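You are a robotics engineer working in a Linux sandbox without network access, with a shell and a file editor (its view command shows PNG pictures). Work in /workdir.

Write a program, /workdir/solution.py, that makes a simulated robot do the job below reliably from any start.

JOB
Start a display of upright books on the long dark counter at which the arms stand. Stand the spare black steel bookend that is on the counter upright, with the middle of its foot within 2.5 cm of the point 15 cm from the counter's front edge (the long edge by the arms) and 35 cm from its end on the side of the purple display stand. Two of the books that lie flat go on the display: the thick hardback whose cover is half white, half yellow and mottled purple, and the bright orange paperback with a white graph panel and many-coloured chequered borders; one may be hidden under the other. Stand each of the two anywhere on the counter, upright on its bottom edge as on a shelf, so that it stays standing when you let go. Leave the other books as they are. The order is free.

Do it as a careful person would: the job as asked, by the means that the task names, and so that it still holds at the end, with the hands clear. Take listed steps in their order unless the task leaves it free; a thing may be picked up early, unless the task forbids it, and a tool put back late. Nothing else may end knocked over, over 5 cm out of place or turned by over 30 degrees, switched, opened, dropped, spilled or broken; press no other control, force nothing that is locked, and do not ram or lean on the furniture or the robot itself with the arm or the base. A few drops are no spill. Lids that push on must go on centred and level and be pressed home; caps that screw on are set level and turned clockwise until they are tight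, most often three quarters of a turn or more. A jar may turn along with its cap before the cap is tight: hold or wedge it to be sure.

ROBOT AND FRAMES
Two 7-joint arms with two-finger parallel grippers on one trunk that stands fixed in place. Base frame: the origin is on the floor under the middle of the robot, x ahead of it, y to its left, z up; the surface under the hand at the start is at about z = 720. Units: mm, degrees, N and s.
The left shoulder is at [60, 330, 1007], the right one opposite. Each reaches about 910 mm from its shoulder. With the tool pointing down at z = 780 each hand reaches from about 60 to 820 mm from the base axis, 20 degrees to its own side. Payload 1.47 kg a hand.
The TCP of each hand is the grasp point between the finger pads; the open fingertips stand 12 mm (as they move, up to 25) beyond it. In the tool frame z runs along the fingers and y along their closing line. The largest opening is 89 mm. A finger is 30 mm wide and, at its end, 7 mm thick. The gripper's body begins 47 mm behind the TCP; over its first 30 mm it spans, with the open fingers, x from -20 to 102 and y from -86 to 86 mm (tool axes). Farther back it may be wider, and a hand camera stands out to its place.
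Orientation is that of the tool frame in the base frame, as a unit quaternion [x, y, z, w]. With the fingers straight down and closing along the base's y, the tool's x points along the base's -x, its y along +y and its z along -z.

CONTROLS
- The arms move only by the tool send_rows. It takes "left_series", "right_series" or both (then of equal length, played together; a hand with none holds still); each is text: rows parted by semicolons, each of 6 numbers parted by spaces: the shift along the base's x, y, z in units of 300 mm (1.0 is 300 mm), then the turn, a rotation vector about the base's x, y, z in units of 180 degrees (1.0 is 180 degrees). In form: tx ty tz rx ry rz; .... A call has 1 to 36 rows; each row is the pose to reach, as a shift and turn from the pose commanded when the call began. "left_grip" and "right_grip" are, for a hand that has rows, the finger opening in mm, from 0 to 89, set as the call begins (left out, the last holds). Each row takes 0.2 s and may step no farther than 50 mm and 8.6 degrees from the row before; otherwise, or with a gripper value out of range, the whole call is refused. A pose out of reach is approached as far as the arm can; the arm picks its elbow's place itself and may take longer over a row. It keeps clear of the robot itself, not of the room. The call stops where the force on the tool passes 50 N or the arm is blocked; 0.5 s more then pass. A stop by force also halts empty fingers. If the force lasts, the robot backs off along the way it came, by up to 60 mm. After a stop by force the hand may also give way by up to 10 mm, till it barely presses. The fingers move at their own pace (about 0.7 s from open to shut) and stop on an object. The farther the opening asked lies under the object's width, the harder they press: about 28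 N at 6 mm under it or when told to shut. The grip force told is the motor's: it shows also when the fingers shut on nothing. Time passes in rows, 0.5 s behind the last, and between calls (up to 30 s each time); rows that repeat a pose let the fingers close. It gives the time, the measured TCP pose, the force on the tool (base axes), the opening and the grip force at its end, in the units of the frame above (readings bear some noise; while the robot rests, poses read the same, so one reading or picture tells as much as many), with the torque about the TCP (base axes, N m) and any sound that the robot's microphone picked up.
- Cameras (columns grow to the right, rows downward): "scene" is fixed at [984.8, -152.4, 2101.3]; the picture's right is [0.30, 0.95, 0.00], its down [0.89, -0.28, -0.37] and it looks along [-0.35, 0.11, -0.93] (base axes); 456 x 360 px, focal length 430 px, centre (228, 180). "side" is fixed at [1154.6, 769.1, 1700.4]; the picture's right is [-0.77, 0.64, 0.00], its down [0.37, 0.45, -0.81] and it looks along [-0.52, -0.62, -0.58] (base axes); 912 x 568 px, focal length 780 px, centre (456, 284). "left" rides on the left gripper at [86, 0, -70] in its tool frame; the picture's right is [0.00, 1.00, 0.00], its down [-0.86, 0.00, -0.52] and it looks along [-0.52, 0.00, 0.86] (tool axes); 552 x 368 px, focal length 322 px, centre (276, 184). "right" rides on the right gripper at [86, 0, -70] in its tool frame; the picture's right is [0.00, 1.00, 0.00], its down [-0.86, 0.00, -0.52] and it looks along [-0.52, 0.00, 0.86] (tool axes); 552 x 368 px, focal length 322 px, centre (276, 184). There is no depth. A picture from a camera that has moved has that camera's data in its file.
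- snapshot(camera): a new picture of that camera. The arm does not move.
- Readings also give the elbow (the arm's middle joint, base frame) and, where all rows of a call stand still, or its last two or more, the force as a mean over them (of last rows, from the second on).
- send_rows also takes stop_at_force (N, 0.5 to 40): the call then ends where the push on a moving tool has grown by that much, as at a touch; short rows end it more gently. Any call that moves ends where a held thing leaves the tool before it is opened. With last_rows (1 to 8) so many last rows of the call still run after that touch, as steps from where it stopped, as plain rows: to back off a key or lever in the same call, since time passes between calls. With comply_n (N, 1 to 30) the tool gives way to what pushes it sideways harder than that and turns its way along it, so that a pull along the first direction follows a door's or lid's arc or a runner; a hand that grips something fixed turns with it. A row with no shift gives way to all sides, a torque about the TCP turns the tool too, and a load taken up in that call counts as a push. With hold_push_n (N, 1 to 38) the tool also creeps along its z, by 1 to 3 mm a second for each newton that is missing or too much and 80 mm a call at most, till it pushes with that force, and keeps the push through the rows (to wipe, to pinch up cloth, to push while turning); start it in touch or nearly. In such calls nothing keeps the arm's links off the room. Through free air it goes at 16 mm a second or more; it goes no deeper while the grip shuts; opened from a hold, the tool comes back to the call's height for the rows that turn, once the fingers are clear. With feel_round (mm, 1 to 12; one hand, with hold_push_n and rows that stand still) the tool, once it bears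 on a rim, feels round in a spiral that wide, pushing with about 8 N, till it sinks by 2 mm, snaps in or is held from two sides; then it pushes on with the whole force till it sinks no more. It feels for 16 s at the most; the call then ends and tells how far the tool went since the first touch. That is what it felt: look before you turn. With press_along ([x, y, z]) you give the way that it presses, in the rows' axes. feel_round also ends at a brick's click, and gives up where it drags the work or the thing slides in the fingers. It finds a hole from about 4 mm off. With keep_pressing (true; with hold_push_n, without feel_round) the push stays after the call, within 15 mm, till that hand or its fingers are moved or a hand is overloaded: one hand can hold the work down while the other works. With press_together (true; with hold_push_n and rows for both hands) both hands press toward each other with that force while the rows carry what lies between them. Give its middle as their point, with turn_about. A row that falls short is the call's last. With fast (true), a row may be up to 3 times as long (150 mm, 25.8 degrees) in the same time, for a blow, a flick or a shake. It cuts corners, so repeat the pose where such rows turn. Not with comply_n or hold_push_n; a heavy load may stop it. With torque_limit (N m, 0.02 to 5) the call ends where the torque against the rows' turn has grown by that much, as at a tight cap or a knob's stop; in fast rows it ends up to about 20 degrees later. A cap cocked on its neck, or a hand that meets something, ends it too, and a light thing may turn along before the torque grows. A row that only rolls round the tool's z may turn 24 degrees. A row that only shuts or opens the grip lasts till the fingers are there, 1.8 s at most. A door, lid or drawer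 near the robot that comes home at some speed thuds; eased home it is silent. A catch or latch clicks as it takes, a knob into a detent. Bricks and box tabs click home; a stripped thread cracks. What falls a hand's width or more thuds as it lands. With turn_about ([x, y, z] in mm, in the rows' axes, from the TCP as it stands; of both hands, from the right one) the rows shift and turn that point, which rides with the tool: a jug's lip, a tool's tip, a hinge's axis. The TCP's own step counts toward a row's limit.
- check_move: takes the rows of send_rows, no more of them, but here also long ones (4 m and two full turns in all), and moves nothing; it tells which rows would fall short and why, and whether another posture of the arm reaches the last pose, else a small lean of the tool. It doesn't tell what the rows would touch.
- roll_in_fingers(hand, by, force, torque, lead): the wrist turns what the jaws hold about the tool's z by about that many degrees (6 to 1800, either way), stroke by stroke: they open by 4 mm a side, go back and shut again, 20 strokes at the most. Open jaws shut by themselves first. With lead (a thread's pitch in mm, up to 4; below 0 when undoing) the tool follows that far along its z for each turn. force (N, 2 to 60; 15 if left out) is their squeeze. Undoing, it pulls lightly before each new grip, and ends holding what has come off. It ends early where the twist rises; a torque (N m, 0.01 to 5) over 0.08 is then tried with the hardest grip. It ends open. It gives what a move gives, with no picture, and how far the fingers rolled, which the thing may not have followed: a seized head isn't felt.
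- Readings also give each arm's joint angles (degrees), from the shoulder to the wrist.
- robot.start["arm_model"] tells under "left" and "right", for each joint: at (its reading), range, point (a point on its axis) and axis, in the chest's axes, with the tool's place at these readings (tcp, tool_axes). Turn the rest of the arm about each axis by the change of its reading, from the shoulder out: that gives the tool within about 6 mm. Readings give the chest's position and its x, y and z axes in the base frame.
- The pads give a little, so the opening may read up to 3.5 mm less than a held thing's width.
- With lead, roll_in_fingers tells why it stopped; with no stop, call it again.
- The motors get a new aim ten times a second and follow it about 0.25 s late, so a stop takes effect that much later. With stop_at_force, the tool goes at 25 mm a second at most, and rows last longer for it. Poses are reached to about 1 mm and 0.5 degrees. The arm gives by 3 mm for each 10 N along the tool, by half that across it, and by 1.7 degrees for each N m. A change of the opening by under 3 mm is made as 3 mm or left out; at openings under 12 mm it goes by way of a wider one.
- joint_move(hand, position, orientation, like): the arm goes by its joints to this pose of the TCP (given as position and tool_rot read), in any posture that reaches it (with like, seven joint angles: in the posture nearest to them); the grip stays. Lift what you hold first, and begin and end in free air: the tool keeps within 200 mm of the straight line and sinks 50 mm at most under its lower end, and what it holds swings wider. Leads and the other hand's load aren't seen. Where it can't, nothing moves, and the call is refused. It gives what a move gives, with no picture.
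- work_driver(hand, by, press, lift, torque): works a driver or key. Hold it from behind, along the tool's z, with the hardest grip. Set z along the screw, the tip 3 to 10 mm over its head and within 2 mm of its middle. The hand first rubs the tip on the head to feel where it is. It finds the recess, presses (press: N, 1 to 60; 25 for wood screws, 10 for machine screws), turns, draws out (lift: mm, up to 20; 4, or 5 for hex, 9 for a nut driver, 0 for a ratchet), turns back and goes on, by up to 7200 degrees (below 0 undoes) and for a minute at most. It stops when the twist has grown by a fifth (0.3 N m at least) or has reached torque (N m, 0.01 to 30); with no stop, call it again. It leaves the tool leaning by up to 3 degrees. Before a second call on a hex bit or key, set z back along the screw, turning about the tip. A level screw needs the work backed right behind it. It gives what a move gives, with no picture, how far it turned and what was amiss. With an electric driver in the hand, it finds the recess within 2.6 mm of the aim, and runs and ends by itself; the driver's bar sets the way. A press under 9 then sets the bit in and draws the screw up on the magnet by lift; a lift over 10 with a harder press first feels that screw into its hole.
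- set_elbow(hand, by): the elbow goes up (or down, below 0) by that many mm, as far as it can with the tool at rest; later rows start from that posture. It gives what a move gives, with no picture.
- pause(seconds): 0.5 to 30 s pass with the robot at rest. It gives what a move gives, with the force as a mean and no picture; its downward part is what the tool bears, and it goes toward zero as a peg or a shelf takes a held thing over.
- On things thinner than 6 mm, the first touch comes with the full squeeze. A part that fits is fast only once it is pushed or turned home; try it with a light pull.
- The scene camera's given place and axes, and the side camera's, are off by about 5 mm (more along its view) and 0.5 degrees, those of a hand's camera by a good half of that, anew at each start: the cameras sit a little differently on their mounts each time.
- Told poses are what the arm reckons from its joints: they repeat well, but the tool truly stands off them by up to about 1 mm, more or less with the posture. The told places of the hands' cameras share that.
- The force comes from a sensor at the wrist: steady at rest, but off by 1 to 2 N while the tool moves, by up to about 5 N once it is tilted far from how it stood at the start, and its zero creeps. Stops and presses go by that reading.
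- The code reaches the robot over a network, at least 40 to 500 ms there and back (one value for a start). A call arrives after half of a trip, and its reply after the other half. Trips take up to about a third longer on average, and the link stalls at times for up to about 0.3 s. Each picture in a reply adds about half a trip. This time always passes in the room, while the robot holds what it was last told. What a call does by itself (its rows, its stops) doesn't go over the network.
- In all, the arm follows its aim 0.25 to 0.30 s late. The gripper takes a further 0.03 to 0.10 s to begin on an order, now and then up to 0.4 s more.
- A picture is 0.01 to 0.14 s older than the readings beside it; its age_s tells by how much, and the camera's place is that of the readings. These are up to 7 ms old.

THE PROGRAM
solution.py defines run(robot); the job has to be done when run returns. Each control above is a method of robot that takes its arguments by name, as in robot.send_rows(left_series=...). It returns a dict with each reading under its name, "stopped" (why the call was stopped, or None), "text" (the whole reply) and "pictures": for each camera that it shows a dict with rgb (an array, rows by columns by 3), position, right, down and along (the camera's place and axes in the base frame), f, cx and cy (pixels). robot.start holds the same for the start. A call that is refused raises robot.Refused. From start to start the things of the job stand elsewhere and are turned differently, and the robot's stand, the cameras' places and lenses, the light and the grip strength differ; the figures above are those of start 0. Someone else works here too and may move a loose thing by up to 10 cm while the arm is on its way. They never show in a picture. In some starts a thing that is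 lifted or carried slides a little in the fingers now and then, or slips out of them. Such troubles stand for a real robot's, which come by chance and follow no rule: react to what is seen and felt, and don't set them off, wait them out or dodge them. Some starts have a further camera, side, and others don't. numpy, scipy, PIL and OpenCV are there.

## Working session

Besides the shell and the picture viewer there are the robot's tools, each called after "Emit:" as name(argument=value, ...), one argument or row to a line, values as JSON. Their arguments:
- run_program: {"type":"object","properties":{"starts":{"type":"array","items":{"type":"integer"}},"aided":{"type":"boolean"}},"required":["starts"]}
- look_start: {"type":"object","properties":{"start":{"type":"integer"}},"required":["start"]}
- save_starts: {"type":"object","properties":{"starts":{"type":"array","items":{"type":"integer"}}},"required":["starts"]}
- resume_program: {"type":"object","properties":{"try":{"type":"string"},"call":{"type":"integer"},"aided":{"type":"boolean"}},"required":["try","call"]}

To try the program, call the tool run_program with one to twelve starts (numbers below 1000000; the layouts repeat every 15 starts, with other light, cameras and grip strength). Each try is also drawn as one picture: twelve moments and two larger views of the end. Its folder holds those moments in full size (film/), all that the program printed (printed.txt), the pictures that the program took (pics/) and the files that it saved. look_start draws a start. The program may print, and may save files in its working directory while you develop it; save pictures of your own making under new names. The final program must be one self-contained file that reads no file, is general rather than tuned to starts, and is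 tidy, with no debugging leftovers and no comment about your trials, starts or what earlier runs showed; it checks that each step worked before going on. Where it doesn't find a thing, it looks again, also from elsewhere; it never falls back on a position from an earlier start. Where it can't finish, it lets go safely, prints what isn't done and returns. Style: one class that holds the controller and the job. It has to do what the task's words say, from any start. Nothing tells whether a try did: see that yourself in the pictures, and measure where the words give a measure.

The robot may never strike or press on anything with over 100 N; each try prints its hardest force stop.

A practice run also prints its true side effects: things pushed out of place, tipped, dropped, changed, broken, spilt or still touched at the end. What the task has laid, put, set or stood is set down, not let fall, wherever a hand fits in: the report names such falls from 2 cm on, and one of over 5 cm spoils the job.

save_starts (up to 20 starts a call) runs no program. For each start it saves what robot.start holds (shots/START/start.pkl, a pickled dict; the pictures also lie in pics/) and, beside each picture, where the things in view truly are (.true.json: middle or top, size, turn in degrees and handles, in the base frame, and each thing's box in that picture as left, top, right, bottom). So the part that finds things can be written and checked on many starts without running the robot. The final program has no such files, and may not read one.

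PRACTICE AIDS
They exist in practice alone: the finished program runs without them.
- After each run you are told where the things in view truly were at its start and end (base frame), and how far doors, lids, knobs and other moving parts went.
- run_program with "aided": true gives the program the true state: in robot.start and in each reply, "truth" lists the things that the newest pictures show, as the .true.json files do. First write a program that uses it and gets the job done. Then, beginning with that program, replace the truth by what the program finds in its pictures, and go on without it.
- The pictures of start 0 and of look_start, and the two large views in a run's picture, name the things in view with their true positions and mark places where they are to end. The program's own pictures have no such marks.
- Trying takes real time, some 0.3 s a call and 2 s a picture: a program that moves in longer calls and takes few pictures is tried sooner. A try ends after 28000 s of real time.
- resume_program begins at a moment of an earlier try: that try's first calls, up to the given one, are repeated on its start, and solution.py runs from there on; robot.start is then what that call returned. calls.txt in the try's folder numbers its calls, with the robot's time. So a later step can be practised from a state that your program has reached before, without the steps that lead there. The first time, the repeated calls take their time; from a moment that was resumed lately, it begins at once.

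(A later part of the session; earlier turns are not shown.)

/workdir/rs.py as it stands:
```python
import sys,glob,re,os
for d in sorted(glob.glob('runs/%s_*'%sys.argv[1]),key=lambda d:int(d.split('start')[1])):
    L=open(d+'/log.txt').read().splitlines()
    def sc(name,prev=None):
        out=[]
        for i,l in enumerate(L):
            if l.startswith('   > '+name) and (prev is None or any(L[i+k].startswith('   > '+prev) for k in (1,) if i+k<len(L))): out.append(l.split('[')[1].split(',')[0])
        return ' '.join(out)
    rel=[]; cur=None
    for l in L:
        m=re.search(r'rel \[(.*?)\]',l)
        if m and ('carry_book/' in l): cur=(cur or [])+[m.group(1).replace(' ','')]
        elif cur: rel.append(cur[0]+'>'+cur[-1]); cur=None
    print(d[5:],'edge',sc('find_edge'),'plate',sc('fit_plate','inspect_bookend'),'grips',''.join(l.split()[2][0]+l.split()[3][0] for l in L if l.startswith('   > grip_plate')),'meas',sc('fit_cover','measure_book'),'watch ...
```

```bash
cd /workdir && cat main.py
```

```text
"""Start a book display: put the bookend on its spot and stand two books up beside it.

Lengths are in mm, angles in degrees, forces in N, all in the robot's base frame.
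"""
import cv2
import numpy as np
from scipy.ndimage import gaussian_filter1d
from scipy.optimize import minimize
from scipy.spatial.transform import Rotation

X, Y, Z = np.eye(3)

# The robot. Orientations are matrices whose columns are the tool's axes.
SIDE = {"left": 1, "right": -1}
OTHER = {"left": "right", "right": "left"}
LEFT_SHOULDER = np.array([60.0, 330.0])
EASY_REACH = 600                    # from the shoulder, with the fingers pointing down
OPEN = 89
DOWN = np.array([-X, Y, -Z]).T      # fingers down, closing along y
LEVEL = np.array([Y, Z, X]).T       # fingers ahead, one above the other
CAMERA_AT = np.array([86.0, 0.0, -70.0])
CAMERA_AXES = np.array([[0, 1, 0], [-0.857, 0, -0.516], [-0.516, 0, 0.857]]).T
WRIST_DOWN = [55, -5, -25, 95, 0, 90, -140]     # postures of the right arm
WRIST_LEVEL = [26, -6, 0, 150, -148, 59, 75]
TOUCH_LEAN, TOUCH_DROP = 40, 29.0   # so leant, the shut fingers end this far below the TCP

# The counter. The purple display stand is at its left end.
COUNTER_Z = 720.0
CLEAR_Z = COUNTER_Z + 300           # a hand passes over all that stands on the counter
FROM_FRONT, FROM_END = 150, 350     # the bookend's spot
BOOK_PLACES = (150, 280)            # along the counter from that spot

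# Places to look from: the camera, the point that it looks at, the hand's heading.
CORNER_LOOKS = [((280, 480, 1180), (280, 480), 70), ((330, 400, 1250), (330, 480), 40),
                ((250, 600, 1200), (300, 560), 90)]
FRONT_LOOKS = [((340, 200, 1250), (340, 200), 10), ((520, 300, 1170), (380, 180), 150),
               ((230, 230, 1200), (400, 330), 30)]
BACK_LOOKS = [((420, -160, 1220), (720, -160), -10), ((450, -330, 1200), (750, -100), -10),
              ((420, -50, 1220), (720, 150), -10), ((400, -380, 1220), (680, -400), -20)]

# The bookend: an upright plate with an arch, on a foot that is wide on one side
# of the plate and a narrow tongue on the other. Outlines are rows of a point
# (across the plate, and up it or toward the tongue) and the outward normal there.
PLATE_HEIGHT = 195
PLATE_TO_MIDDLE = 8                 # the foot's middle lies this far toward the tongue
ARC = [(np.cos(a), np.sin(a)) for a in np.radians(range(30, 151, 30))]
PLATE_OUTLINE = np.array(
    [(62 * s, h, s, 0) for s in (-1, 1) for h in range(12, 180, 18)]
    + [(u, PLATE_HEIGHT, 0, 1) for u in range(-45, 46, 15)]
    + [(26 * s, h, -s, 0) for s in (-1, 1) for h in range(12, 90, 18)]
    + [(26 * c, 87 + 26 * s, -c, -s) for c, s in ARC]
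    + [(u, 1, 0, -1) for u in (-52, -36, 36, 52)], float)
FOOT_OUTLINE = np.array(
    [(26 * s, n, s, 0) for s in (-1, 1) for n in range(6, 60, 6)]
    + [(26 * c, 53 + 26 * s, c, s) for c, s in ARC]
    + [(62 * s, -n, s, 0) for s in (-1, 1) for n in range(6, 54, 6)]
    + [(u, -61, 0, -1) for u in range(-48, 49, 6)], float)

# The books: width, height, thickness, and the back cover as coloured rectangles
# (left, right, top, bottom from its middle). A book's pose is the middle of that
# cover and a frame: x toward the spine, y out of the cover, z toward the bottom edge.
WHITE, CHEQUERED = (165, 172, 170), (140, 132, 92)
SIZE = {"hardback": (148, 212, 38), "paperback": (160, 216, 29)}
COVER = {
    "hardback": [(-74, 4, -106, 106, WHITE), (4, 74, -106, -27, (180, 143, 45)),
                 (4, 74, -27, 39, (105, 100, 103)), (4, 74, 39, 106, (95, 85, 80)),
                 (-59, -28, 59, 76, (105, 110, 115)), (-20, -11, 63, 77, (80, 82, 86))],
    "paperback": [(-80, 80, -108, 108, (50, 38, 35)), (-76, 72, -108, 108, (170, 122, 15)),
                  (-80, 80, -108, -102, CHEQUERED), (-80, 80, 101, 108, CHEQUERED),
                  (-38, 57, -93, -82, (75, 70, 62)), (-59, 54, -13, 57, WHITE),
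                  (18, 64, 69, 93, (145, 150, 153))],
}
GRIP_DEPTH = 34                     # of the TCP inside a book's top edge
CARRY_GAP = 12                      # between a carried thing and the counter


class BookDisplay:
    """Controller, sight and job. A step that cannot be done raises RuntimeError."""

    def __init__(self, robot):
        self.robot = robot
        self.readings = dict(robot.start)
        self.fixed_cameras = [c for c in ("scene", "side") if c in robot.start["pictures"]]
        self.counter = None         # its axes: x away from the front edge, y to the left
        self.goal = None
        self.done = set()

    # ---------------------------------------------------------------- the job

    def run(self):
        try:
            self.do_job()
        except (RuntimeError, self.robot.Refused) as trouble:
            print("Stopped:", trouble)
            for hand in SIDE:
                self.let_go(hand)
        undone = [thing for thing in ("bookend", *SIZE) if thing not in self.done]
        print("Not done: " + ", ".join(undone) if undone else "The display stands.")

    def do_job(self):
        for hand in SIDE:
            self.rise(hand, CLEAR_Z + 100)
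        self.find_counter()
        # The bookend goes first, as it may stand where the arm must be for the books.
        bookend = self.place_bookend(self.find_bookend())
        self.park("left")
        stood = {}
        for distance in BOOK_PLACES:
            spot = self.goal - distance * self.counter[:, 1]
            book = self.stand_book([b for b in SIZE if b not in stood], spot)
            stood[book] = spot
            self.check_book(book, spot)
        for book, spot in list(stood.items())[:-1]:
            self.check_book(book, spot)
        self.park("right")
        self.done.discard("bookend")
        self.place_bookend(self.inspect_bookend(*bookend[:2]) or self.find_bookend())
        self.park("left")

    def find_counter(self):
        """Measure the counter's front left corner, and from it the bookend's spot."""
        for front_look, corner_look in zip(FRONT_LOOKS, CORNER_LOOKS):
            front, point, outward = self.find_edge(
                self.survey(*front_look), COUNTER_Z * Z, -X, np.arange(-480, -120, 1.5),
                np.arange(-500, 500, 6), np.arange(-10, 10.1, 0.25))
            end, corner, leftward = self.find_edge(
                [self.look_at("left", *corner_look)], point, np.cross(outward, Z),
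                np.arange(250, 900, 1.5), np.arange(-240, -10, 3), [0])
            if min(front, end) > 0.06:
                self.counter = np.array([-outward, leftward, Z]).T
                self.goal = corner + self.counter @ [FROM_FRONT, -FROM_END, 0]
                return
        raise RuntimeError("the counter's corner was not found")

    def survey(self, camera, target, heading):
        """A picture from each hand, the right one's mirroring the left one's."""
        return [self.look_at(hand, np.multiply(camera, [1, side, 1]),
                             np.multiply(target, [1, side]), heading * side)
                for hand, side in SIDE.items()]

    # ---------------------------------------------------------------- the bookend

    def find_bookend(self):
        places = self.goal + self.grid(np.arange(-120, 230, 8),
                                       np.arange(-850, 320, 8)) @ self.counter.T
        for look in FRONT_LOOKS:
            for hand in SIDE:
                self.park(hand)
            views = [self.snapshot(name) for name in self.fixed_cameras] + self.survey(*look)
            guesses = [self.fit_plate([view], places) for view in views]
            for score, place, angle in sorted(guesses, key=lambda guess: -guess[0]):
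                bookend = self.inspect_bookend(place, angle) if score > 0.4 else None
                if bookend:
                    return bookend
        raise RuntimeError("the bookend was not found standing")

    def inspect_bookend(self, place, angle):
        """Look at the plate from both sides. Gives its place, its angle and the
        middle of its foot, or None if it does not stand near the given place."""
        around = np.arange(-128, 129, 8)
        for _ in range(3):
            hand, grip = self.plate_grip(place, angle)
            self.park(OTHER[hand])
            views = []
            for aside in (90, -90):
                self.travel(hand, self.at_height(place + aside * grip[:, 1], CLEAR_Z), grip)
                views.append(self.snapshot(hand))
            places = place + self.grid(around, around)
            score, seen, seen_angle = self.fit_plate(views, places)
            if score < 0.6:
                score, seen, seen_angle = self.fit_plate(views[1:], places)
                if score < 0.5:
                    return None
            elif np.linalg.norm(seen - place) < 40 and np.cos(np.radians(2 * (seen_angle - angle))) > 0.8:
                return seen, seen_angle, self.foot_middle(views, seen, seen_angle)
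            place, angle = seen, seen_angle
        return None

    def place_bookend(self, bookend):
        """Move the bookend until it is seen standing on its spot."""
        for _ in range(8):
            place, angle, middle = bookend
            if np.linalg.norm(middle - self.goal) < 10:
                self.done.add("bookend")
                return bookend
            hand, grip = self.plate_grip(place, angle)
            self.park(OTHER[hand])
            if self.grip_plate(hand, place, grip):
                # The right hand only brings it to where the left one reaches it.
                target = self.goal if hand == "left" else self.goal * [1, 0, 1] - 30 * X
                square = self.counter @ self.turned(Z, 180) @ DOWN
                place = target - square @ grip.T @ (middle - place)
                angle = np.degrees(np.arctan2(square[1, 0], square[0, 0]))
                self.carry_bookend(hand, place, square)
            self.fingers(hand, 50)
            self.rise(hand)
            bookend = self.inspect_bookend(place, angle) or self.find_bookend()
        raise RuntimeError("the bookend could not be brought onto its spot")

    def plate_grip(self, place, angle):
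        """The hand for a plate that stands so, and its orientation astride the plate."""
        hand = "left" if np.linalg.norm(place[:2] - LEFT_SHOULDER) < EASY_REACH else "right"
        heading = SIDE[hand] * ((SIDE[hand] * angle - 60) % 180 + 60)
        return hand, self.turned(Z, heading) @ DOWN

    def grip_plate(self, hand, place, grip):
        top = place + PLATE_HEIGHT * Z
        self.travel(hand, self.at_height(place, CLEAR_Z), grip)
        self.move(hand, top + 35 * Z, grip, step=25)
        if self.feel(hand, top - 30 * Z, 5):
            return False
        return 0.7 < self.fingers(hand, 0) < 7

    def carry_bookend(self, hand, place, orientation):
        position = self.pose(hand)[0] + CARRY_GAP * Z
        self.move(hand, position, step=5)
        above = self.at_height(place, position[2])
        self.move(hand, above, step=20)
        self.travel(hand, above, orientation, rise=False, swing=5)
        self.set_down(hand, 5)

    # ---------------------------------------------------------------- the books

    def stand_book(self, books, spot):
        """Stand the topmost of these books on the spot, and tell which it was."""
        for _ in range(4):
            book, centre, frame = self.find_book(books)
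            pose = self.measure_book(book, centre, frame)
            level_reading = self.grip_book(book, *pose) if pose else None
            if level_reading is None:
                continue
            if self.carry_book(book, spot, level_reading):
                self.set_down("right", 10)
                for slack in (5, 40):
                    self.fingers("right", SIZE[book][2] + slack)
                self.rise("right", step=12)
                return book
            self.let_go("right")
        raise RuntimeError("a book could not be picked up and carried")

    def find_book(self, books):
        """The highest of these books whose cover lies open to view, and its pose."""
        middle = self.goal + self.counter @ [250, -270, 100]
        for camera, target, heading in BACK_LOOKS:
            self.fly(*self.aim(camera, target, heading), WRIST_DOWN)
            for name in ("right", *self.fixed_cameras):
                view = self.snapshot(name)
                found = []
                for book in books:
                    score, centre, frame = self.match_cover(
                        view, book, middle, LEVEL, 550, range(0, 360, 10))
                    pose = self.inspect_book(book, centre, frame) if score > 0.65 else None
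                    if pose:
                        found.append((book, *pose[:2]))
                if found:
                    return max(found, key=lambda item: item[1][2])
        raise RuntimeError("not found lying flat: " + " or ".join(books))

    def inspect_book(self, book, centre, frame):
        """Look at a flat book from near by. Gives its pose and the camera's place, or None."""
        self.travel("right", *self.aim(centre + [-180, 0, 290], centre, -15))
        view = self.snapshot("right")
        _, centre, frame = self.match_cover(view, book, centre, frame, 130, range(-40, 41, 10))
        score, centre, frame = self.fit_cover(view, book, centre, frame, (0, 1, 2, 4))
        return (centre, frame, view["position"]) if score > 0.78 else None

    def measure_book(self, book, centre, frame):
        """Touch the cover for its height, then look again. Gives the pose, or None."""
        lean = self.turned(Z, -15) @ self.turned(Y, -TOUCH_LEAN) @ DOWN
        self.travel("right", centre + (TOUCH_DROP + 110) * Z, lean, rise=False, grip=0)
        self.move("right", centre + (TOUCH_DROP + 40) * Z, step=25)
        touched = self.feel("right", centre + (TOUCH_DROP - 30) * Z, 4, step=3)
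        position = self.pose("right")[0]
        self.move("right", position + 110 * Z, step=30)
        seen = self.inspect_book(book, centre, frame)
        if not touched or not seen or np.linalg.norm(seen[0] - centre) > 25:
            return None
        centre, frame, camera = seen
        sight = centre - camera
        return camera + sight * (position[2] - TOUCH_DROP - camera[2]) / sight[2], frame

    def grip_book(self, book, centre, frame):
        """Take a flat book by its top edge and lift it a little. Gives what the force
        sensor read with the hand level and empty, or None if the grip failed."""
        _, height, thickness = SIZE[book]
        inward = frame[:, 2]
        if inward[0] < 0.7:
            raise RuntimeError(f"the {book}'s top edge is turned away from the arm")
        edge = centre - inward * height / 2 - Z * thickness / 2
        ahead = edge - 70 * inward
        self.fly(self.at_height(ahead, CLEAR_Z + 60), frame, WRIST_LEVEL)
        before = self.watch_book(book, centre, frame)
        self.move("right", ahead + 50 * Z, frame, grip=thickness + 20)
        # The lower finger keeps close under the book, clear of those that lie lower.
< truncated lines 296-371 >
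...           if stopped or np.linalg.norm(reached - position - relief * Z) > 25:
                raise RuntimeError(f"the {book} could not be carried on")
            # A book that has slid down in the fingers is eased off the counter again.
            borne = self.force("right")[2] - level_reading * (1 + orientation[2, 2]) + weight
            if borne > 3.5:
                relief = min(reached[2] - position[2] + borne / 3, 18)
        return True

    def holds(self, book):
        return abs(self.readings["right_finger_gap"] - SIZE[book][2]) < 5

    def check_book(self, book, spot):
        """See that the back cover stands upright over the spot, the right way up."""
        self.done.discard(book)
        _, height, thickness = SIZE[book]
        frame = self.counter @ self.turned(Z, 180) @ DOWN
        centre = spot + Z * height / 2 + frame[:, 1] * thickness / 2
        for offset in ((0, -150, 300), (90, -190, 300), (-50, -110, 320)):
            view = self.look_at("right", centre + self.counter @ offset, centre, -180)
            seen = self.match_cover(view, book, centre, frame, 70, [0])[1]
            score = self.fit_cover(view, book, self.at_height(seen, centre[2]), frame, (0, 1, 5))[0]
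            if score > 0.7:
                self.done.add(book)
                return
        raise RuntimeError(f"the {book} is not seen standing")

    # ---------------------------------------------------------------- moving

    def call(self, control, **arguments):
        reply = getattr(self.robot, control)(**arguments)
        self.readings.update(reply)
        return reply

    def pose(self, hand):
        return (np.array(self.readings[hand + "_position"], float),
                Rotation.from_quat(self.readings[hand + "_tool_rot"]).as_matrix())

    def force(self, hand):
        return np.array(self.readings[hand + "_contact_force"], float)

    def move(self, hand, position, orientation=None, step=40, swing=7, grip=None, **options):
        """Go straight to a pose, by so many mm and degrees a row. Tells why it stopped, if it did."""
        start, held = self.pose(hand)
        change = np.eye(3) if orientation is None else orientation @ held.T
        shift, turn = position - start, Rotation.from_matrix(change).as_rotvec(degrees=True)
        count = max(np.linalg.norm(shift) / step, np.linalg.norm(turn) / swing, 1)
        calls = int(np.ceil(count / 36))
        rows = int(np.ceil(count / calls))
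        row = np.r_[shift / 300, turn / 180] / (calls * rows)
        options[hand + "_series"] = ";".join(
            " ".join(f"{value:.5f}" for value in row * (i + 1)) for i in range(rows))
        if grip is not None:
            options[hand + "_grip"] = grip
        for _ in range(calls):
            stopped = self.call("send_rows", **options)["stopped"]
            if stopped:
                return stopped
        return None

    def feel(self, hand, position, force, step=5):
        """Move slowly until something is touched. Tells whether something was."""
        return bool(self.move(hand, position, step=step, stop_at_force=force))

    def fingers(self, hand, opening):
        self.call("send_rows", **{hand + "_series": ";".join(["0 0 0 0 0 0"] * 4),
                                  hand + "_grip": opening})
        return self.readings[hand + "_finger_gap"]

    def rise(self, hand, height=CLEAR_Z, step=25):
        position = self.pose(hand)[0]
        if position[2] < height - 5:
            self.move(hand, self.at_height(position, height), step=step)

    def travel(self, hand, position, orientation, rise=True, **options):
        """Move a hand that points down through free air, its wrist turning the way it has room to."""
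        if rise:
            self.rise(hand)
            options["grip"] = OPEN
        start, held = self.pose(hand)
        side = SIDE[hand]
        before, after = [side * ((side * np.degrees(np.arctan2(-r[0, 1], r[1, 1])) + 60) % 360 - 60)
                         for r in (held, orientation)]
        if abs(after - before) > 120:
            self.move(hand, (start + position) / 2, self.turned(Z, (after - before) / 2) @ held, **options)
        self.move(hand, position, orientation, **options)

    def fly(self, position, orientation, posture):
        """Take the empty right hand to a pose by its joints, into the given posture."""
        self.rise("right", CLEAR_Z + 60)
        self.fingers("right", OPEN)
        self.call("joint_move", hand="right", position=position.tolist(), like=posture,
                  orientation=Rotation.from_matrix(orientation).as_quat().tolist())
        if np.linalg.norm(self.pose("right")[0] - position) > 20:
            raise RuntimeError("the right arm did not get into its posture")

    def park(self, hand):
        position = np.array([330, 480 * SIDE[hand], CLEAR_Z + 130])
        if np.linalg.norm(self.pose(hand)[0] - position) > 10:
            self.travel(hand, position, self.turned(Z, 80 * SIDE[hand]) @ DOWN)

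    def set_down(self, hand, force):
        """Lower what the hand holds until the counter bears it."""
        if not self.feel(hand, self.pose(hand)[0] - (CARRY_GAP + 30) * Z, force, step=3):
            raise RuntimeError("the counter was not felt under the load")
        self.move(hand, self.pose(hand)[0] - Z)

    def let_go(self, hand):
        """Lower whatever the hand holds, open it and draw it clear."""
        try:
            position, orientation = self.pose(hand)
            if position[2] < CLEAR_Z - 20:
                if self.readings[hand + "_grasp_force"] > 5 and self.readings[hand + "_finger_gap"] > 0.7:
                    self.feel(hand, self.at_height(position, COUNTER_Z + 70), 6)
                self.fingers(hand, min(self.readings[hand + "_finger_gap"] + 25, OPEN))
                self.feel(hand, self.pose(hand)[0] - 70 * orientation[:, 2], 10)
                self.rise(hand, CLEAR_Z + 60)
        except self.robot.Refused as refusal:
            print(f"The {hand} hand could not be drawn clear:", refusal)

    # ---------------------------------------------------------------- seeing

    def aim(self, camera, target, heading):
        """The tool's pose that puts its camera there, looking at the target
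        (a point on the counter, if no height is given)."""
        along = np.append(target, COUNTER_Z)[:3] - camera
        along /= np.linalg.norm(along)
        down = np.cross(along, self.turned(Z, heading) @ Y)
        down /= np.linalg.norm(down)
        axes = np.array([np.cross(down, along), down, along]).T
        orientation = Rotation.from_matrix(axes @ CAMERA_AXES.T).as_matrix()
        return camera - orientation @ CAMERA_AT, orientation

    def look_at(self, hand, camera, target, heading):
        self.travel(hand, *self.aim(camera, target, heading))
        return self.snapshot(hand)

    def snapshot(self, camera):
        """A new picture with its camera's data. A hand's own fingers are blanked out."""
        picture = self.call("snapshot", camera=camera)["pictures"][camera]
        view = {key: np.asarray(picture[key], "f4") for key in ("position", "f", "cx", "cy")}
        view["axes"] = np.array([picture[key] for key in ("right", "down", "along")], "f4").T
        rgb = cv2.GaussianBlur(np.asarray(picture["rgb"], "f4"), (0, 0), 0.8)
        if camera in SIDE:
            v, u = np.indices(rgb.shape[:2])
            rgb[(v - view["cy"] > 0.12 * view["f"]) & (abs(u - view["cx"]) > 0.32 * view["f"])] = np.nan
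        view["grey"] = np.log(rgb.mean(2) + 8)
        view["tones"] = self.tones(rgb)
        return view

    @staticmethod
    def tones(rgb):
        """Brightness, yellowness and redness, as logarithms so that exposure only shifts them."""
        red, green, blue = np.moveaxis(np.log(rgb + 15), -1, 0)
        return np.stack([2.5 * green, (red + green) / 2 - blue, red - green], -1)

    @staticmethod
    def sample(view, layer, points):
        """A layer's values where the camera sees a table of points; NaN where it does not."""
        seen = (points.astype("f4") - view["position"]) @ view["axes"]
        scale = view["f"] / np.maximum(seen[..., 2], 1)
        return cv2.remap(view[layer], seen[..., 0] * scale + (view["cx"] - 0.5),
                         seen[..., 1] * scale + (view["cy"] - 0.5), cv2.INTER_LINEAR,
                         borderValue=(np.nan,) * 3)

    def find_edge(self, views, origin, outward, offsets, along, angles):
        """The straight edge between the plain dark counter and the brighter floor that
        faces about outward. Gives its score, a point on it and its outward normal."""
        inside = (offsets < offsets[:, None] - 18) & (offsets > offsets[:, None] - 120)
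        edges = []
        for angle in angles:
            normal = self.turned(Z, angle) @ outward
            points = origin + offsets[:, None, None] * normal + np.outer(along, np.cross(Z, normal))
            steps = np.nan_to_num(np.hstack([self.sample(view, "grey", points + 4 * normal)
                                             - self.sample(view, "grey", points - 4 * normal)
                                             for view in views]))
            contrast = gaussian_filter1d(np.clip(steps, 0, 0.4).mean(1), 2)
            clutter = abs(np.clip(steps, -0.4, 0.4).mean(1))
            scores = contrast - (inside * clutter).max(1)
            edges.append((scores.max(), origin + offsets[scores.argmax()] * normal, normal))
        return max(edges, key=lambda edge: edge[0])

    def outline_steps(self, view, outline, places, axes, margin):
        """How much brighter the picture is outside an outline than inside, for each place."""
        outer, inner = [self.sample(view, "grey", places[:, None].astype("f4")
                                    + ((outline[:, :2] + m * outline[:, 2:]) @ axes).astype("f4"))
                        for m in (margin, -margin)]
        return np.nan_to_num(outer - inner)

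    def fit_plate(self, views, places):
        """The dark upright plate that fits the views best: its score, place and angle."""
        angles = np.arange(0, 180, 10)
        for margin, finer in ((9, 2), (5, 0.7), (3.5, 0)):
            scores = np.array([
                np.mean([np.clip(self.outline_steps(view, PLATE_OUTLINE, places,
                                                    np.array([across, Z]), margin) / 0.3, -1, 1)
                         for view in views], (0, 2))
                for across in self.turned(Z, angles) @ X])
            best_angle, best_place = np.unravel_index(scores.argmax(), scores.shape)
            place, angle = places[best_place], angles[best_angle]
            around = np.arange(-5, 6) * finer
            places, angles = place + self.grid(around, around), angle + around
        return scores.max(), place, angle

    def foot_middle(self, views, place, angle):
        """The middle of the bookend's foot, by which side of the plate its tongue shows on."""
        around = np.arange(-3, 4)
        places = place + self.grid(around, around) + 2 * Z
        axes = self.turned(Z, angle).T[:2]
        ahead, behind = [
            np.mean([np.minimum(abs(self.outline_steps(view, FOOT_OUTLINE, places, side * axes, 2))
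                                / 0.12, 1).mean(1).max() for view in views]) for side in (1, -1)]
        return place + axes[1] * PLATE_TO_MIDDLE * np.clip((ahead - behind) / 0.1, -1, 1)

    def cover_model(self, book, cell):
        """The cover's tones in cells of that size, and the cells' places in the book's frame."""
        width, height, _ = SIZE[book]
        cover = np.zeros((height, width, 3), "f4")
        for left, right, top, bottom, colour in COVER[book]:
            cover[top + height // 2:bottom + height // 2, left + width // 2:right + width // 2] = colour
        cover = cv2.resize(cv2.GaussianBlur(cover, (0, 0), cell / 2),
                           (width // cell, height // cell), interpolation=cv2.INTER_AREA)
        across, along = np.meshgrid(*[np.arange(cell / 2, size, cell) - size / 2
                                      for size in (width, height)])
        return self.tones(cover), np.stack([across, 0 * across, along], -1)

    def match_cover(self, view, book, origin, frame, reach, angles):
        """Search the plane of a pose for the cover. Gives the best score and its pose."""
        model = self.cover_model(book, 4)[0]
        span = np.arange(-reach - 110, reach + 111, 4.0)
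        across, along = np.meshgrid(span, span)
        plane = np.stack([across, 0 * across, along], -1)
        grain = 0.05 * (np.indices(plane.shape).sum(0) % 2).astype("f4")  # blank parts match nothing
        matches = []
        for turned in frame @ self.turned(Y, np.array(angles)):
            flat = self.sample(view, "tones", origin + plane @ turned.T)
            flat = np.where(np.isnan(flat), np.nanmean(view["tones"][::8, ::8], (0, 1)), flat) + grain
            _, score, _, (u, v) = cv2.minMaxLoc(cv2.matchTemplate(flat, model, cv2.TM_CCOEFF_NORMED))
            middle = plane[v:v + model.shape[0], u:u + model.shape[1]].mean((0, 1))
            matches.append((score, origin + turned @ middle, turned))
        return max(matches, key=lambda match: match[0])

    def fit_cover(self, view, book, centre, frame, free):
        """Refine a cover's pose. Free lists what may change: 0 to 2 shifts along the
        book's axes, 3 to 5 turns about them. Gives the correlation and the pose."""
        model, points = [table[2:-2, 2:-2] for table in self.cover_model(book, 2)]

        def pose(values):
            change = np.zeros(6)
            change[list(free)] = values
            return centre + frame @ change[:3], frame @ Rotation.from_rotvec(change[3:] / 100).as_matrix()

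        def misfit(values):
            middle, axes = pose(values)
            seen = self.sample(view, "tones", middle + points @ axes.T)
            shown = np.isfinite(seen).all(-1)
            if shown.mean() < 0.3:
                return 0.0
            a, b = [table[shown] - table[shown].mean(0) for table in (seen, model)]
            return -(a * b).sum() / np.sqrt((a * a).sum() * (b * b).sum() + 1e-6) * min(shown.mean() / 0.7, 1)

        simplex = 8 * np.eye(len(free) + 1, len(free), -1)
        best = minimize(misfit, simplex[0], method="Nelder-Mead",
                        options={"initial_simplex": simplex, "xatol": 0.2, "fatol": 1e-4})
        return -best.fun, *pose(best.x)

    # ---------------------------------------------------------------- geometry

    @staticmethod
    def turned(axis, degrees):
        return Rotation.from_rotvec(np.multiply.outer(degrees, axis), degrees=True).as_matrix()

    @staticmethod
    def at_height(point, z):
        return np.array([point[0], point[1], z], float)

    @staticmethod
    def grid(xs, ys):
        return np.stack(np.meshgrid(xs, ys, [0.0]), -1).reshape(-1, 3)


def run(robot):
    BookDisplay(robot).run()
```

```bash
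cd /workdir && python rs.py 010; cat dev.py; cat lg.sh; ls runs/010_start112
```

```text
010_start101 edge 0.14 0.29 plate 0.88 0.85 0.89 grips lT meas 0.93 0.9 watch 0.95 0.75 0.9 0.79 chk 0.96 0.9 0.95 -1,-10,70>0,-9,71 -1,-8,73>-1,-8,74 | [] []
010_start102 edge 0.13 0.24 plate 0.95 0.36 0.96 0.95 0.94 grips lFlT meas 0.92 0.89 watch 0.95 0.77 0.88 0.78 chk 0.96 0.89 0.95 -7,-11,74>-6,-10,76 -8,-9,76>-8,-8,78 | ['> inspect_bookend None'] []
010_start103 edge 0.15 0.32 plate 0.95 0.97 0.96 grips lT meas 0.92 0.89 watch 0.95 0.74 0.89 0.78 chk 0.96 0.88 0.95 1,-10,75>2,-8,104 0,-8,78>0,-7,77 | [] []
010_start104 edge 0.14 0.26 plate 0.99 1.0 0.96 0.94 grips rTlT meas 0.93 0.9 watch 0.94 0.79 0.89 0.81 chk 0.96 0.91 0.95 1,-11,72>2,-10,72 -2,-8,73>-1,-8,73 | [] []
010_start105 edge 0.11 0.3 plate 0.96 0.95 0.95 grips lT meas 0.93 0.9 watch 0.95 0.7 0.89 0.75 chk 0.96 0.9 0.95 -3,-9,77>-3,-8,85 -6,-7,79>-5,-7,82 | [] []
010_start106 edge 0.11 0.26 plate 0.86 0.87 0.85 grips lT meas 0.93 0.9 watch 0.95 0.79 0.89 0.81 chk 0.96 0.86 0.95 2,-10,73>2,-9,73 3,-8,75>3,-7,76 | [] []
010_start107 edge 0.12 0.26 plate 0.81 0.81 0.76 grips lT meas 0.94 0.9 watch 0.95 0.77 0.9 0.8 chk 0.96 0.9 0.95 -2,-10,72>-1,-10,72 -4,-8,74>-4,-8,74 | [] []
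010_start108 edge 0.11 0.26 plate 1.0 1.0 0.96 0.94 grips lFlT meas 0.93 0.9 watch 0.88 0.7 0.84 0.72 chk 0.96 0.9 0.95 -3,-10,76>-3,-10,77 1,-8,78>1,-8,78 | [] []
010_start109 edge 0.15 0.33 plate 0.8 0.76 0.76 grips lT meas 0.93 0.89 watch 0.95 0.78 0.91 0.83 chk 0.95 0.84 0.95 0,-10,74>-25,-9,87 -2,-8,74>-2,-7,74 | [] []
010_start110 edge 0.13 0.31 plate 0.8 0.83 0.81 grips lT meas 0.92 0.89 watch 0.92 0.76 0.86 0.76 chk 0.96 0.88 0.95 0,-8,69>-3,-10,69 -2,-6,73>-5,-8,73 | [] []
010_start111 edge 0.09 0.25 plate 0.93 0.86 0.87 0.93 0.92 grips lTlTlT meas 0.92 0.91 watch 0.95 0.76 0.9 0.81 chk 0.96 0.87 0.95 3,-10,69>0,-11,71 1,-9,69>-13,-7,87 | [] []
010_start112 edge 0.11 0.32 plate 0.85 0.84 grips lT meas 0.93 0.89 watch 0.92 0.76 0.84 0.73 chk 0.96 -2,-10,69>-4,-9,70 -3,-7,69>-6,32,105 | ['> carry_book paperback False'] []


import pickle, traceback, sys
np.set_printoptions(precision=1, suppress=True, linewidth=250)
LOG = open('log.txt', 'w')
def _log(*a): print(*a, file=LOG, flush=True)
class Dev(BookDisplay):
    truth = {}; n = 0
    def call(s, control, **a):
        r = super().call(control, **a)
        for th in r.get('truth') or []: s.truth[th['name']] = th
        who = [f.name for f in traceback.extract_stack()[:-1] if hasattr(BookDisplay, f.name) and f.name not in ('run', 'do_job')]
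        s.n += 1
        if control == 'snapshot':
            pickle.dump((r['pictures'][a['camera']], s.truth, {k: v for k, v in s.readings.items() if k != 'pictures'}), open('snap_%03d_%s_%s.pkl' % (s.n, a['camera'], who[-2].replace('_', '') if who[-2] != 'look_at' else who[-3].replace('_', '')), 'wb'))
            _log(s.n, 'snap', a['camera']); return r
        h = a.get('hand') or ('left' if 'left_series' in a else 'right')
        p, R = s.pose(h); tt = ''
        near = [t for k, t in s.truth.items() if k in ('spare bookend', 'writing handbook hardback', 'highland journeys paperback')]
        if near:
            t = min(near, key=lambda t: np.linalg.norm(t['centre'] - p - 70 * R[:, 2]))
            tt = '%s %s y%d t%d rel %s' % (t['name'][:2], [int(x) for x in t['centre']], t['yaw'], t['tilt'], (R.T @ (t['centre'] - p)).round().astype(int).tolist())
        f = lambda v: ' '.join('%g' % x for x in v)
        _log(s.n, '/'.join(who[-3:]), h[0], r['time_s'], f(p.round()), 'F', f(r[h + '_contact_force']), 'T', f(r[h + '_wrist_torque']), 'gap', r[h + '_finger_gap'], round(r[h + '_grasp_force']), 'J', f(np.round(r[h + '_joint angles'])), tt, ('STOP ' + r['stopped'][-70:]) if r['stopped'] else '', *[v for k, v in r.items() if 'sound' in k or 'hear' in k])
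        return r
def _wrap(name):
    def w(s, *a, **k):
        r = getattr(BookDisplay, name)(s, *a, **k)
        def sh(x):
            if isinstance(x, np.ndarray): return x[:, 2].round(2).tolist() if x.ndim == 2 else x.round(1).tolist()
            return round(float(x), 2) if isinstance(x, (float, np.floating)) else x
        _log('   >', name, *[x for x in a if isinstance(x, str)], [sh(x) for x in r] if isinstance(r, tuple) else sh(r), s.goal if name == 'find_counter' else '')
        return r
    setattr(Dev, name, w)
for _n in 'find_edge find_counter fit_plate inspect_bookend grip_plate match_cover fit_cover measure_book grip_book take_edge watch_book carry_book check_book'.split(): _wrap(_n)
def run(robot):
    Dev(robot).run()
sed -e 's/ J [-0-9 ]* \([a-z]\)/ \1/' -e 's/ J [-0-9 ]*$//' -e 's/STOP ommanded pose.*/STOP/' runs/$1/log.txt | cut -c1-${3:-170} | awk -v a=${2%-*} -v b=${2#*-} '/^[0-9]/{n=$1} n>=a&&n<=b'
calls.txt
film
film.png
log.txt
pics
printed.txt
snap_004_left_survey.pkl
snap_006_right_survey.pkl
snap_008_left_findcounter.pkl
snap_011_scene_findbookend.pkl
snap_012_side_findbookend.pkl
snap_014_left_survey.pkl
snap_016_right_survey.pkl
snap_020_left_inspectbookend.pkl
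snap_022_left_inspectbookend.pkl
snap_035_left_inspectbookend.pkl
snap_037_left_inspectbookend.pkl
snap_041_right_findbook.pkl
snap_043_right_inspectbook.pkl
snap_050_right_inspectbook.pkl
snap_053_scene_watchbook.pkl
snap_058_scene_watchbook.pkl
snap_086_right_checkbook.pkl
snap_090_right_findbook.pkl
snap_092_right_inspectbook.pkl
snap_099_right_inspectbook.pkl
snap_103_scene_watchbook.pkl
snap_108_scene_watchbook.pkl
snap_132_right_findbook.pkl
snap_133_scene_findbook.pkl
snap_134_side_findbook.pkl
snap_137_right_findbook.pkl
snap_138_scene_findbook.pkl
snap_139_side_findbook.pkl
snap_142_right_findbook.pkl
snap_143_scene_findbook.pkl
snap_144_side_findbook.pkl
snap_147_right_findbook.pkl
snap_148_scene_findbook.pkl
snap_149_side_findbook.pkl
solution.py
```

```bash
cd /workdir && sed -n 290,378p main.py; sh lg.sh 010_start112 100-131 200
```

```text
        ahead = edge - 70 * inward
        self.fly(self.at_height(ahead, CLEAR_Z + 60), frame, WRIST_LEVEL)
        before = self.watch_book(book, centre, frame)
        self.move("right", ahead + 50 * Z, frame, grip=thickness + 20)
        # The lower finger keeps close under the book, clear of those that lie lower.
        if not self.feel("right", ahead + 5 * Z, 5):
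            level_reading = self.force("right")[2]
            self.reach_in(edge + 5 * Z, inward)
            after = self.watch_book(book, centre, frame)
            moved = before is not None and after is not None and np.linalg.norm(after - before) > 15
            if not moved and self.take_edge(book, edge, inward):
                self.move("right", self.pose("right")[0] + 15 * Z, step=4)
                if self.holds(book) and self.force("right")[2] < level_reading - 3:
                    return level_reading
                self.feel("right", self.pose("right")[0] - 15 * Z, 10)
                self.fingers("right", thickness + 12)
        self.move("right", self.pose("right")[0] - 100 * inward, step=12)
        self.rise("right", CLEAR_Z + 60)
        return None

    def reach_in(self, edge, inward):
        """Slide the open fingers over the edge, as deep as the book below lets them."""
        if self.feel("right", edge + GRIP_DEPTH * inward, 4, step=3):
            self.move("right", self.pose("right")[0] - 4 * inward)  # they lengthen as they shut

    def take_edge(self, book, edge, inward):
        """Shut the fingers on the edge. If they are not deep enough on the book,
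        draw it out by what is missing and take it anew."""
        for _ in range(3):
            position = self.at_height(self.pose("right")[0], edge[2])
            missing = GRIP_DEPTH - (position - edge) @ inward
            if missing > GRIP_DEPTH + 5:
                return False
            self.move("right", position, step=2, grip=0)
            self.fingers("right", 0)
            if not self.holds(book):
                break
            if missing < 4:
                return True
            position = self.pose("right")[0]
            self.move("right", position - (missing + 6) * inward + Z, step=5)
            edge = edge + inward * ((self.pose("right")[0] - position) @ inward)
            self.fingers("right", SIZE[book][2] + 10)
            self.reach_in(edge, inward)
        self.fingers("right", SIZE[book][2] + 12)
        return False

    def watch_book(self, book, centre, frame):
        """Where the scene camera sees a flat book, or None if it is hidden from it."""
        view = self.snapshot("scene")
        _, centre, frame = self.match_cover(view, book, centre, frame, 130, range(-30, 31, 10))
        score, centre, _ = self.fit_cover(view, book, centre, frame, (0, 2, 4))
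        return centre if score > 0.75 else None

    def carry_book(self, book, spot, level_reading):
        """Draw the held book off its pile, swing it upright and bring it over the spot,
        its bottom edge just above the counter. Tells whether it is still held."""
        _, height, thickness = SIZE[book]
        start = self.pose("right")[0]
        inward = self.counter[:, 0]
        row = start + inward * ((spot - start) @ inward)
        path = []
        for pitch in (0, 10, 20, 30, 42, 54, 66, 78, 90):
            sine, cosine = np.sin(np.radians(pitch)), np.cos(np.radians(pitch))
            low = COUNTER_Z + CARRY_GAP + (height - GRIP_DEPTH) * sine + thickness / 2 * cosine
            # The slight turn to the right takes the wrist past its straight posture.
            yaw = np.interp(pitch, (0, 45), (-10, -20))
            path.append((self.at_height(row + inward * 60 * (1 - pitch / 90), max(start[2], low)),
                         self.counter @ self.turned(Z, yaw) @ self.turned(Y, pitch) @ LEVEL))
        upright, orientation = path[-1]
        for share in np.linspace(0.25, 1, 4):
            path.append((upright + share * (self.at_height(spot, upright[2]) - upright),
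                         self.turned(Z, -70 * share) @ orientation))
        weight = level_reading - self.force("right")[2]
        relief = 0
        for position, orientation in path:
            stopped = self.move("right", position + relief * Z, orientation, step=18, swing=3.5)
            if not self.holds(book):
                return False
            reached = self.pose("right")[0]
            if stopped or np.linalg.norm(reached - position - relief * Z) > 25:
                raise RuntimeError(f"the {book} could not be carried on")
            # A book that has slid down in the fingers is eased off the counter again.
            borne = self.force("right")[2] - level_reading * (1 + orientation[2, 2]) + weight
            if borne > 3.5:
                relief = min(reached[2] - position[2] + borne / 3, 18)
        return True

    def holds(self, book):
100 fly/rise/move r 201.2 683 -125 1078 F 0.3 0.1 -0.2 T -0.01 0.03 0 gap 89.0 0 hi [770, -120, 790] y90 t0 rel [-84, -12, 289] 
101 grip_book/fly/fingers r 202.9 683 -126 1079 F -0.1 0 0 T 0 -0.03 0 gap 89.0 0 hi [770, -120, 790] y90 t0 rel [-84, -12, 289] 
102 stand_book/grip_book/fly r 208.1 597 -115 1080 F -0.5 -0.9 0.5 T 0.05 0.04 0.11 gap 89.0 0 hi [770, -120, 790] y90 t0 rel [-3, -289, 173] 
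103 snap scene
   > match_cover paperback [0.83, [765.6, -122.6, 813.0], [1.0, -0.01, 0.0]] 
   > fit_cover paperback [0.84, [765.4, -122.6, 813.0], [1.0, 0.01, 0.0]] 
   > watch_book paperback [765.4, -122.6, 813.0] 
104 stand_book/grip_book/move r 211.0 598 -115 849 F -0.4 -0.7 0.4 T 0.05 0.02 0.07 gap 48.6 0 hi [770, -120, 790] y90 t0 rel [-2, -59, 172] 
105 grip_book/feel/move r 213.9 598 -114 804 F -0.6 -0.9 0.2 T 0.05 0.01 0.12 gap 48.6 0 hi [770, -120, 790] y90 t0 rel [-3, -14, 172] 
106 reach_in/feel/move r 220.5 675 -116 802 F -1.4 -1.3 0.8 T 0.05 0.05 0.13 gap 48.6 0 hi [770, -120, 790] y90 t0 rel [-3, -12, 95] STOP
107 grip_book/reach_in/move r 221.6 671 -116 804 F -0.3 -0.9 0.5 T 0.06 0.04 0.11 gap 48.6 0 hi [770, -120, 790] y90 t0 rel [-3, -14, 99] 
108 snap scene
   > match_cover paperback [0.72, [765.6, -122.6, 813.0], [1.0, -0.01, 0.0]] 
   > fit_cover paperback [0.73, [765.6, -122.1, 813.0], [1.0, 0.0, 0.0]] 
   > watch_book paperback None 
109 grip_book/take_edge/move r 224.4 672 -115 798 F -1.7 -1.1 0.6 T 0.09 0.04 0.09 gap 29.1 28 hi [771, -120, 790] y90 t0 rel [-3, -7, 100] 
110 grip_book/take_edge/fingers r 226.1 672 -115 798 F -1.5 -1 0.6 T 0.1 0.04 0.09 gap 29.1 28 hi [771, -120, 790] y90 t0 rel [-3, -7, 99] 
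111 grip_book/take_edge/move r 228.6 635 -115 799 F -0.4 -1.4 0.3 T 0.12 0.21 0.06 gap 28.8 28 hi [735, -120, 791] y90 t1 rel [-4, -7, 100] 
112 grip_book/take_edge/fingers r 230.4 635 -115 800 F -0.4 -0.9 0.5 T 0.05 0.04 0.11 gap 38.7 0 hi [735, -119, 790] y90 t0 rel [-3, -10, 100] 
113 reach_in/feel/move r 233.5 666 -116 798 F -0.6 -1 0.2 T 0.05 -0.01 0.12 gap 38.7 0 hi [735, -119, 790] y90 t0 rel [-3, -9, 69] 
114 grip_book/take_edge/move r 235.5 666 -115 798 F -0.9 -1.3 0.4 T 0.04 0.19 0.03 gap 28.8 28 hi [735, -119, 790] y90 t0 rel [-3, -8, 70] 
115 grip_book/take_edge/fingers r 237.2 665 -116 798 F -0.4 -1 0.3 T 0.04 0.31 0.08 gap 28.8 28 hi [735, -119, 791] y90 t0 rel [-3, -7, 70] 
   > take_edge paperback True 
116 stand_book/grip_book/move r 239.6 665 -116 814 F -0.3 -1 -6.3 T 0.08 0.52 0.11 gap 28.8 29 hi [735, -119, 806] y90 t0 rel [-3, -8, 70] 
   > grip_book paperback 0.2 
117 stand_book/carry_book/move r 243.0 454 -116 813 F -0.3 -0.8 -7.3 T 0.16 0.5 0.06 gap 28.8 28 hi [522, -131, 806] y80 t1 rel [-3, -7, 69] 
118 stand_book/carry_book/move r 244.4 448 -115 813 F -0.6 -0.5 -6.8 T 0.19 0.44 0.09 gap 28.8 28 hi [513, -133, 794] y78 t11 rel [-4, -7, 70] 
119 stand_book/carry_book/move r 246.2 441 -115 814 F -0.4 -0.2 -7.9 T 0.18 0.36 0.07 gap 29.1 28 hi [501, -134, 783] y76 t21 rel [-3, -8, 70] 
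120 stand_book/carry_book/move r 247.8 434 -116 836 F -0.6 -0.1 -6.4 T 0.21 0.37 0.05 gap 29.1 28 hi [487, -136, 794] y73 t31 rel [-4, -8, 70] 
121 stand_book/carry_book/move r 249.6 427 -117 864 F 0.5 -0.1 -6.7 T 0.18 0.39 0 gap 29.1 28 hi [470, -136, 812] y71 t42 rel [-4, -8, 70] 
122 stand_book/carry_book/move r 251.3 419 -115 892 F -0.6 -0.6 1.1 T -0.07 -0.65 0.13 gap 30.1 28 hi [471, -141, 808] y70 t51 rel [-8, -4, 101] 
123 stand_book/carry_book/move r 253.1 410 -116 908 F 0 -1.3 1.5 T -0.19 -0.53 -0.01 gap 32.6 28 hi [454, -138, 814] y71 t57 rel [-5, 6, 106] 
124 stand_book/carry_book/move r 254.7 404 -115 922 F 2 -1.6 4.1 T -0.47 -0.97 0.11 gap 33.9 27 hi [435, -133, 821] y70 t65 rel [-6, 12, 106] 
125 stand_book/carry_book/move r 256.4 395 -115 926 F 2.1 0 4.2 T -0.25 -0.83 0.2 gap 38.1 28 hi [423, -131, 821] y71 t65 rel [-6, 32, 105] 
   > carry_book paperback False 
126 let_go/feel/move r 257.7 394 -115 926 F -0.4 -0.4 2.1 T -0.09 -0.31 0.01 gap 37.8 28 hi [422, -131, 821] y71 t65 rel [-6, 31, 105] STOP
127 stand_book/let_go/fingers r 259.5 394 -115 926 F -1.2 -0.2 -0.6 T 0.03 0.01 0.03 gap 62.4 0 hi [416, -129, 818] y71 t61 rel [-6, 26, 108] 
128 let_go/feel/move r 264.1 395 -115 995 F 0.1 0 0 T 0 0.01 0.01 gap 62.4 0 hi [361, -110, 727] y71 t0 rel [-8, -33, 268] 
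129 let_go/rise/move r 265.7 395 -116 1079 F -0.2 -0.1 -0.1 T 0 -0.03 0 gap 62.4 0 hi [361, -110, 727] y71 t0 rel [-8, -33, 352] 
130 find_book/fly/fingers r 267.5 395 -115 1080 F -0.1 -0.1 0 T 0.02 -0.01 0 gap 89.0 0 hi [361, -110, 727] y71 t0 rel [-8, -33, 353] 
131 stand_book/find_book/fly r 270.8 506 -166 1150 F 0.1 0 -0.1 T 0 0.01 0 gap 89.0 0 hi [361, -110, 727] y71 t0 rel [150, 4, 425] 
```

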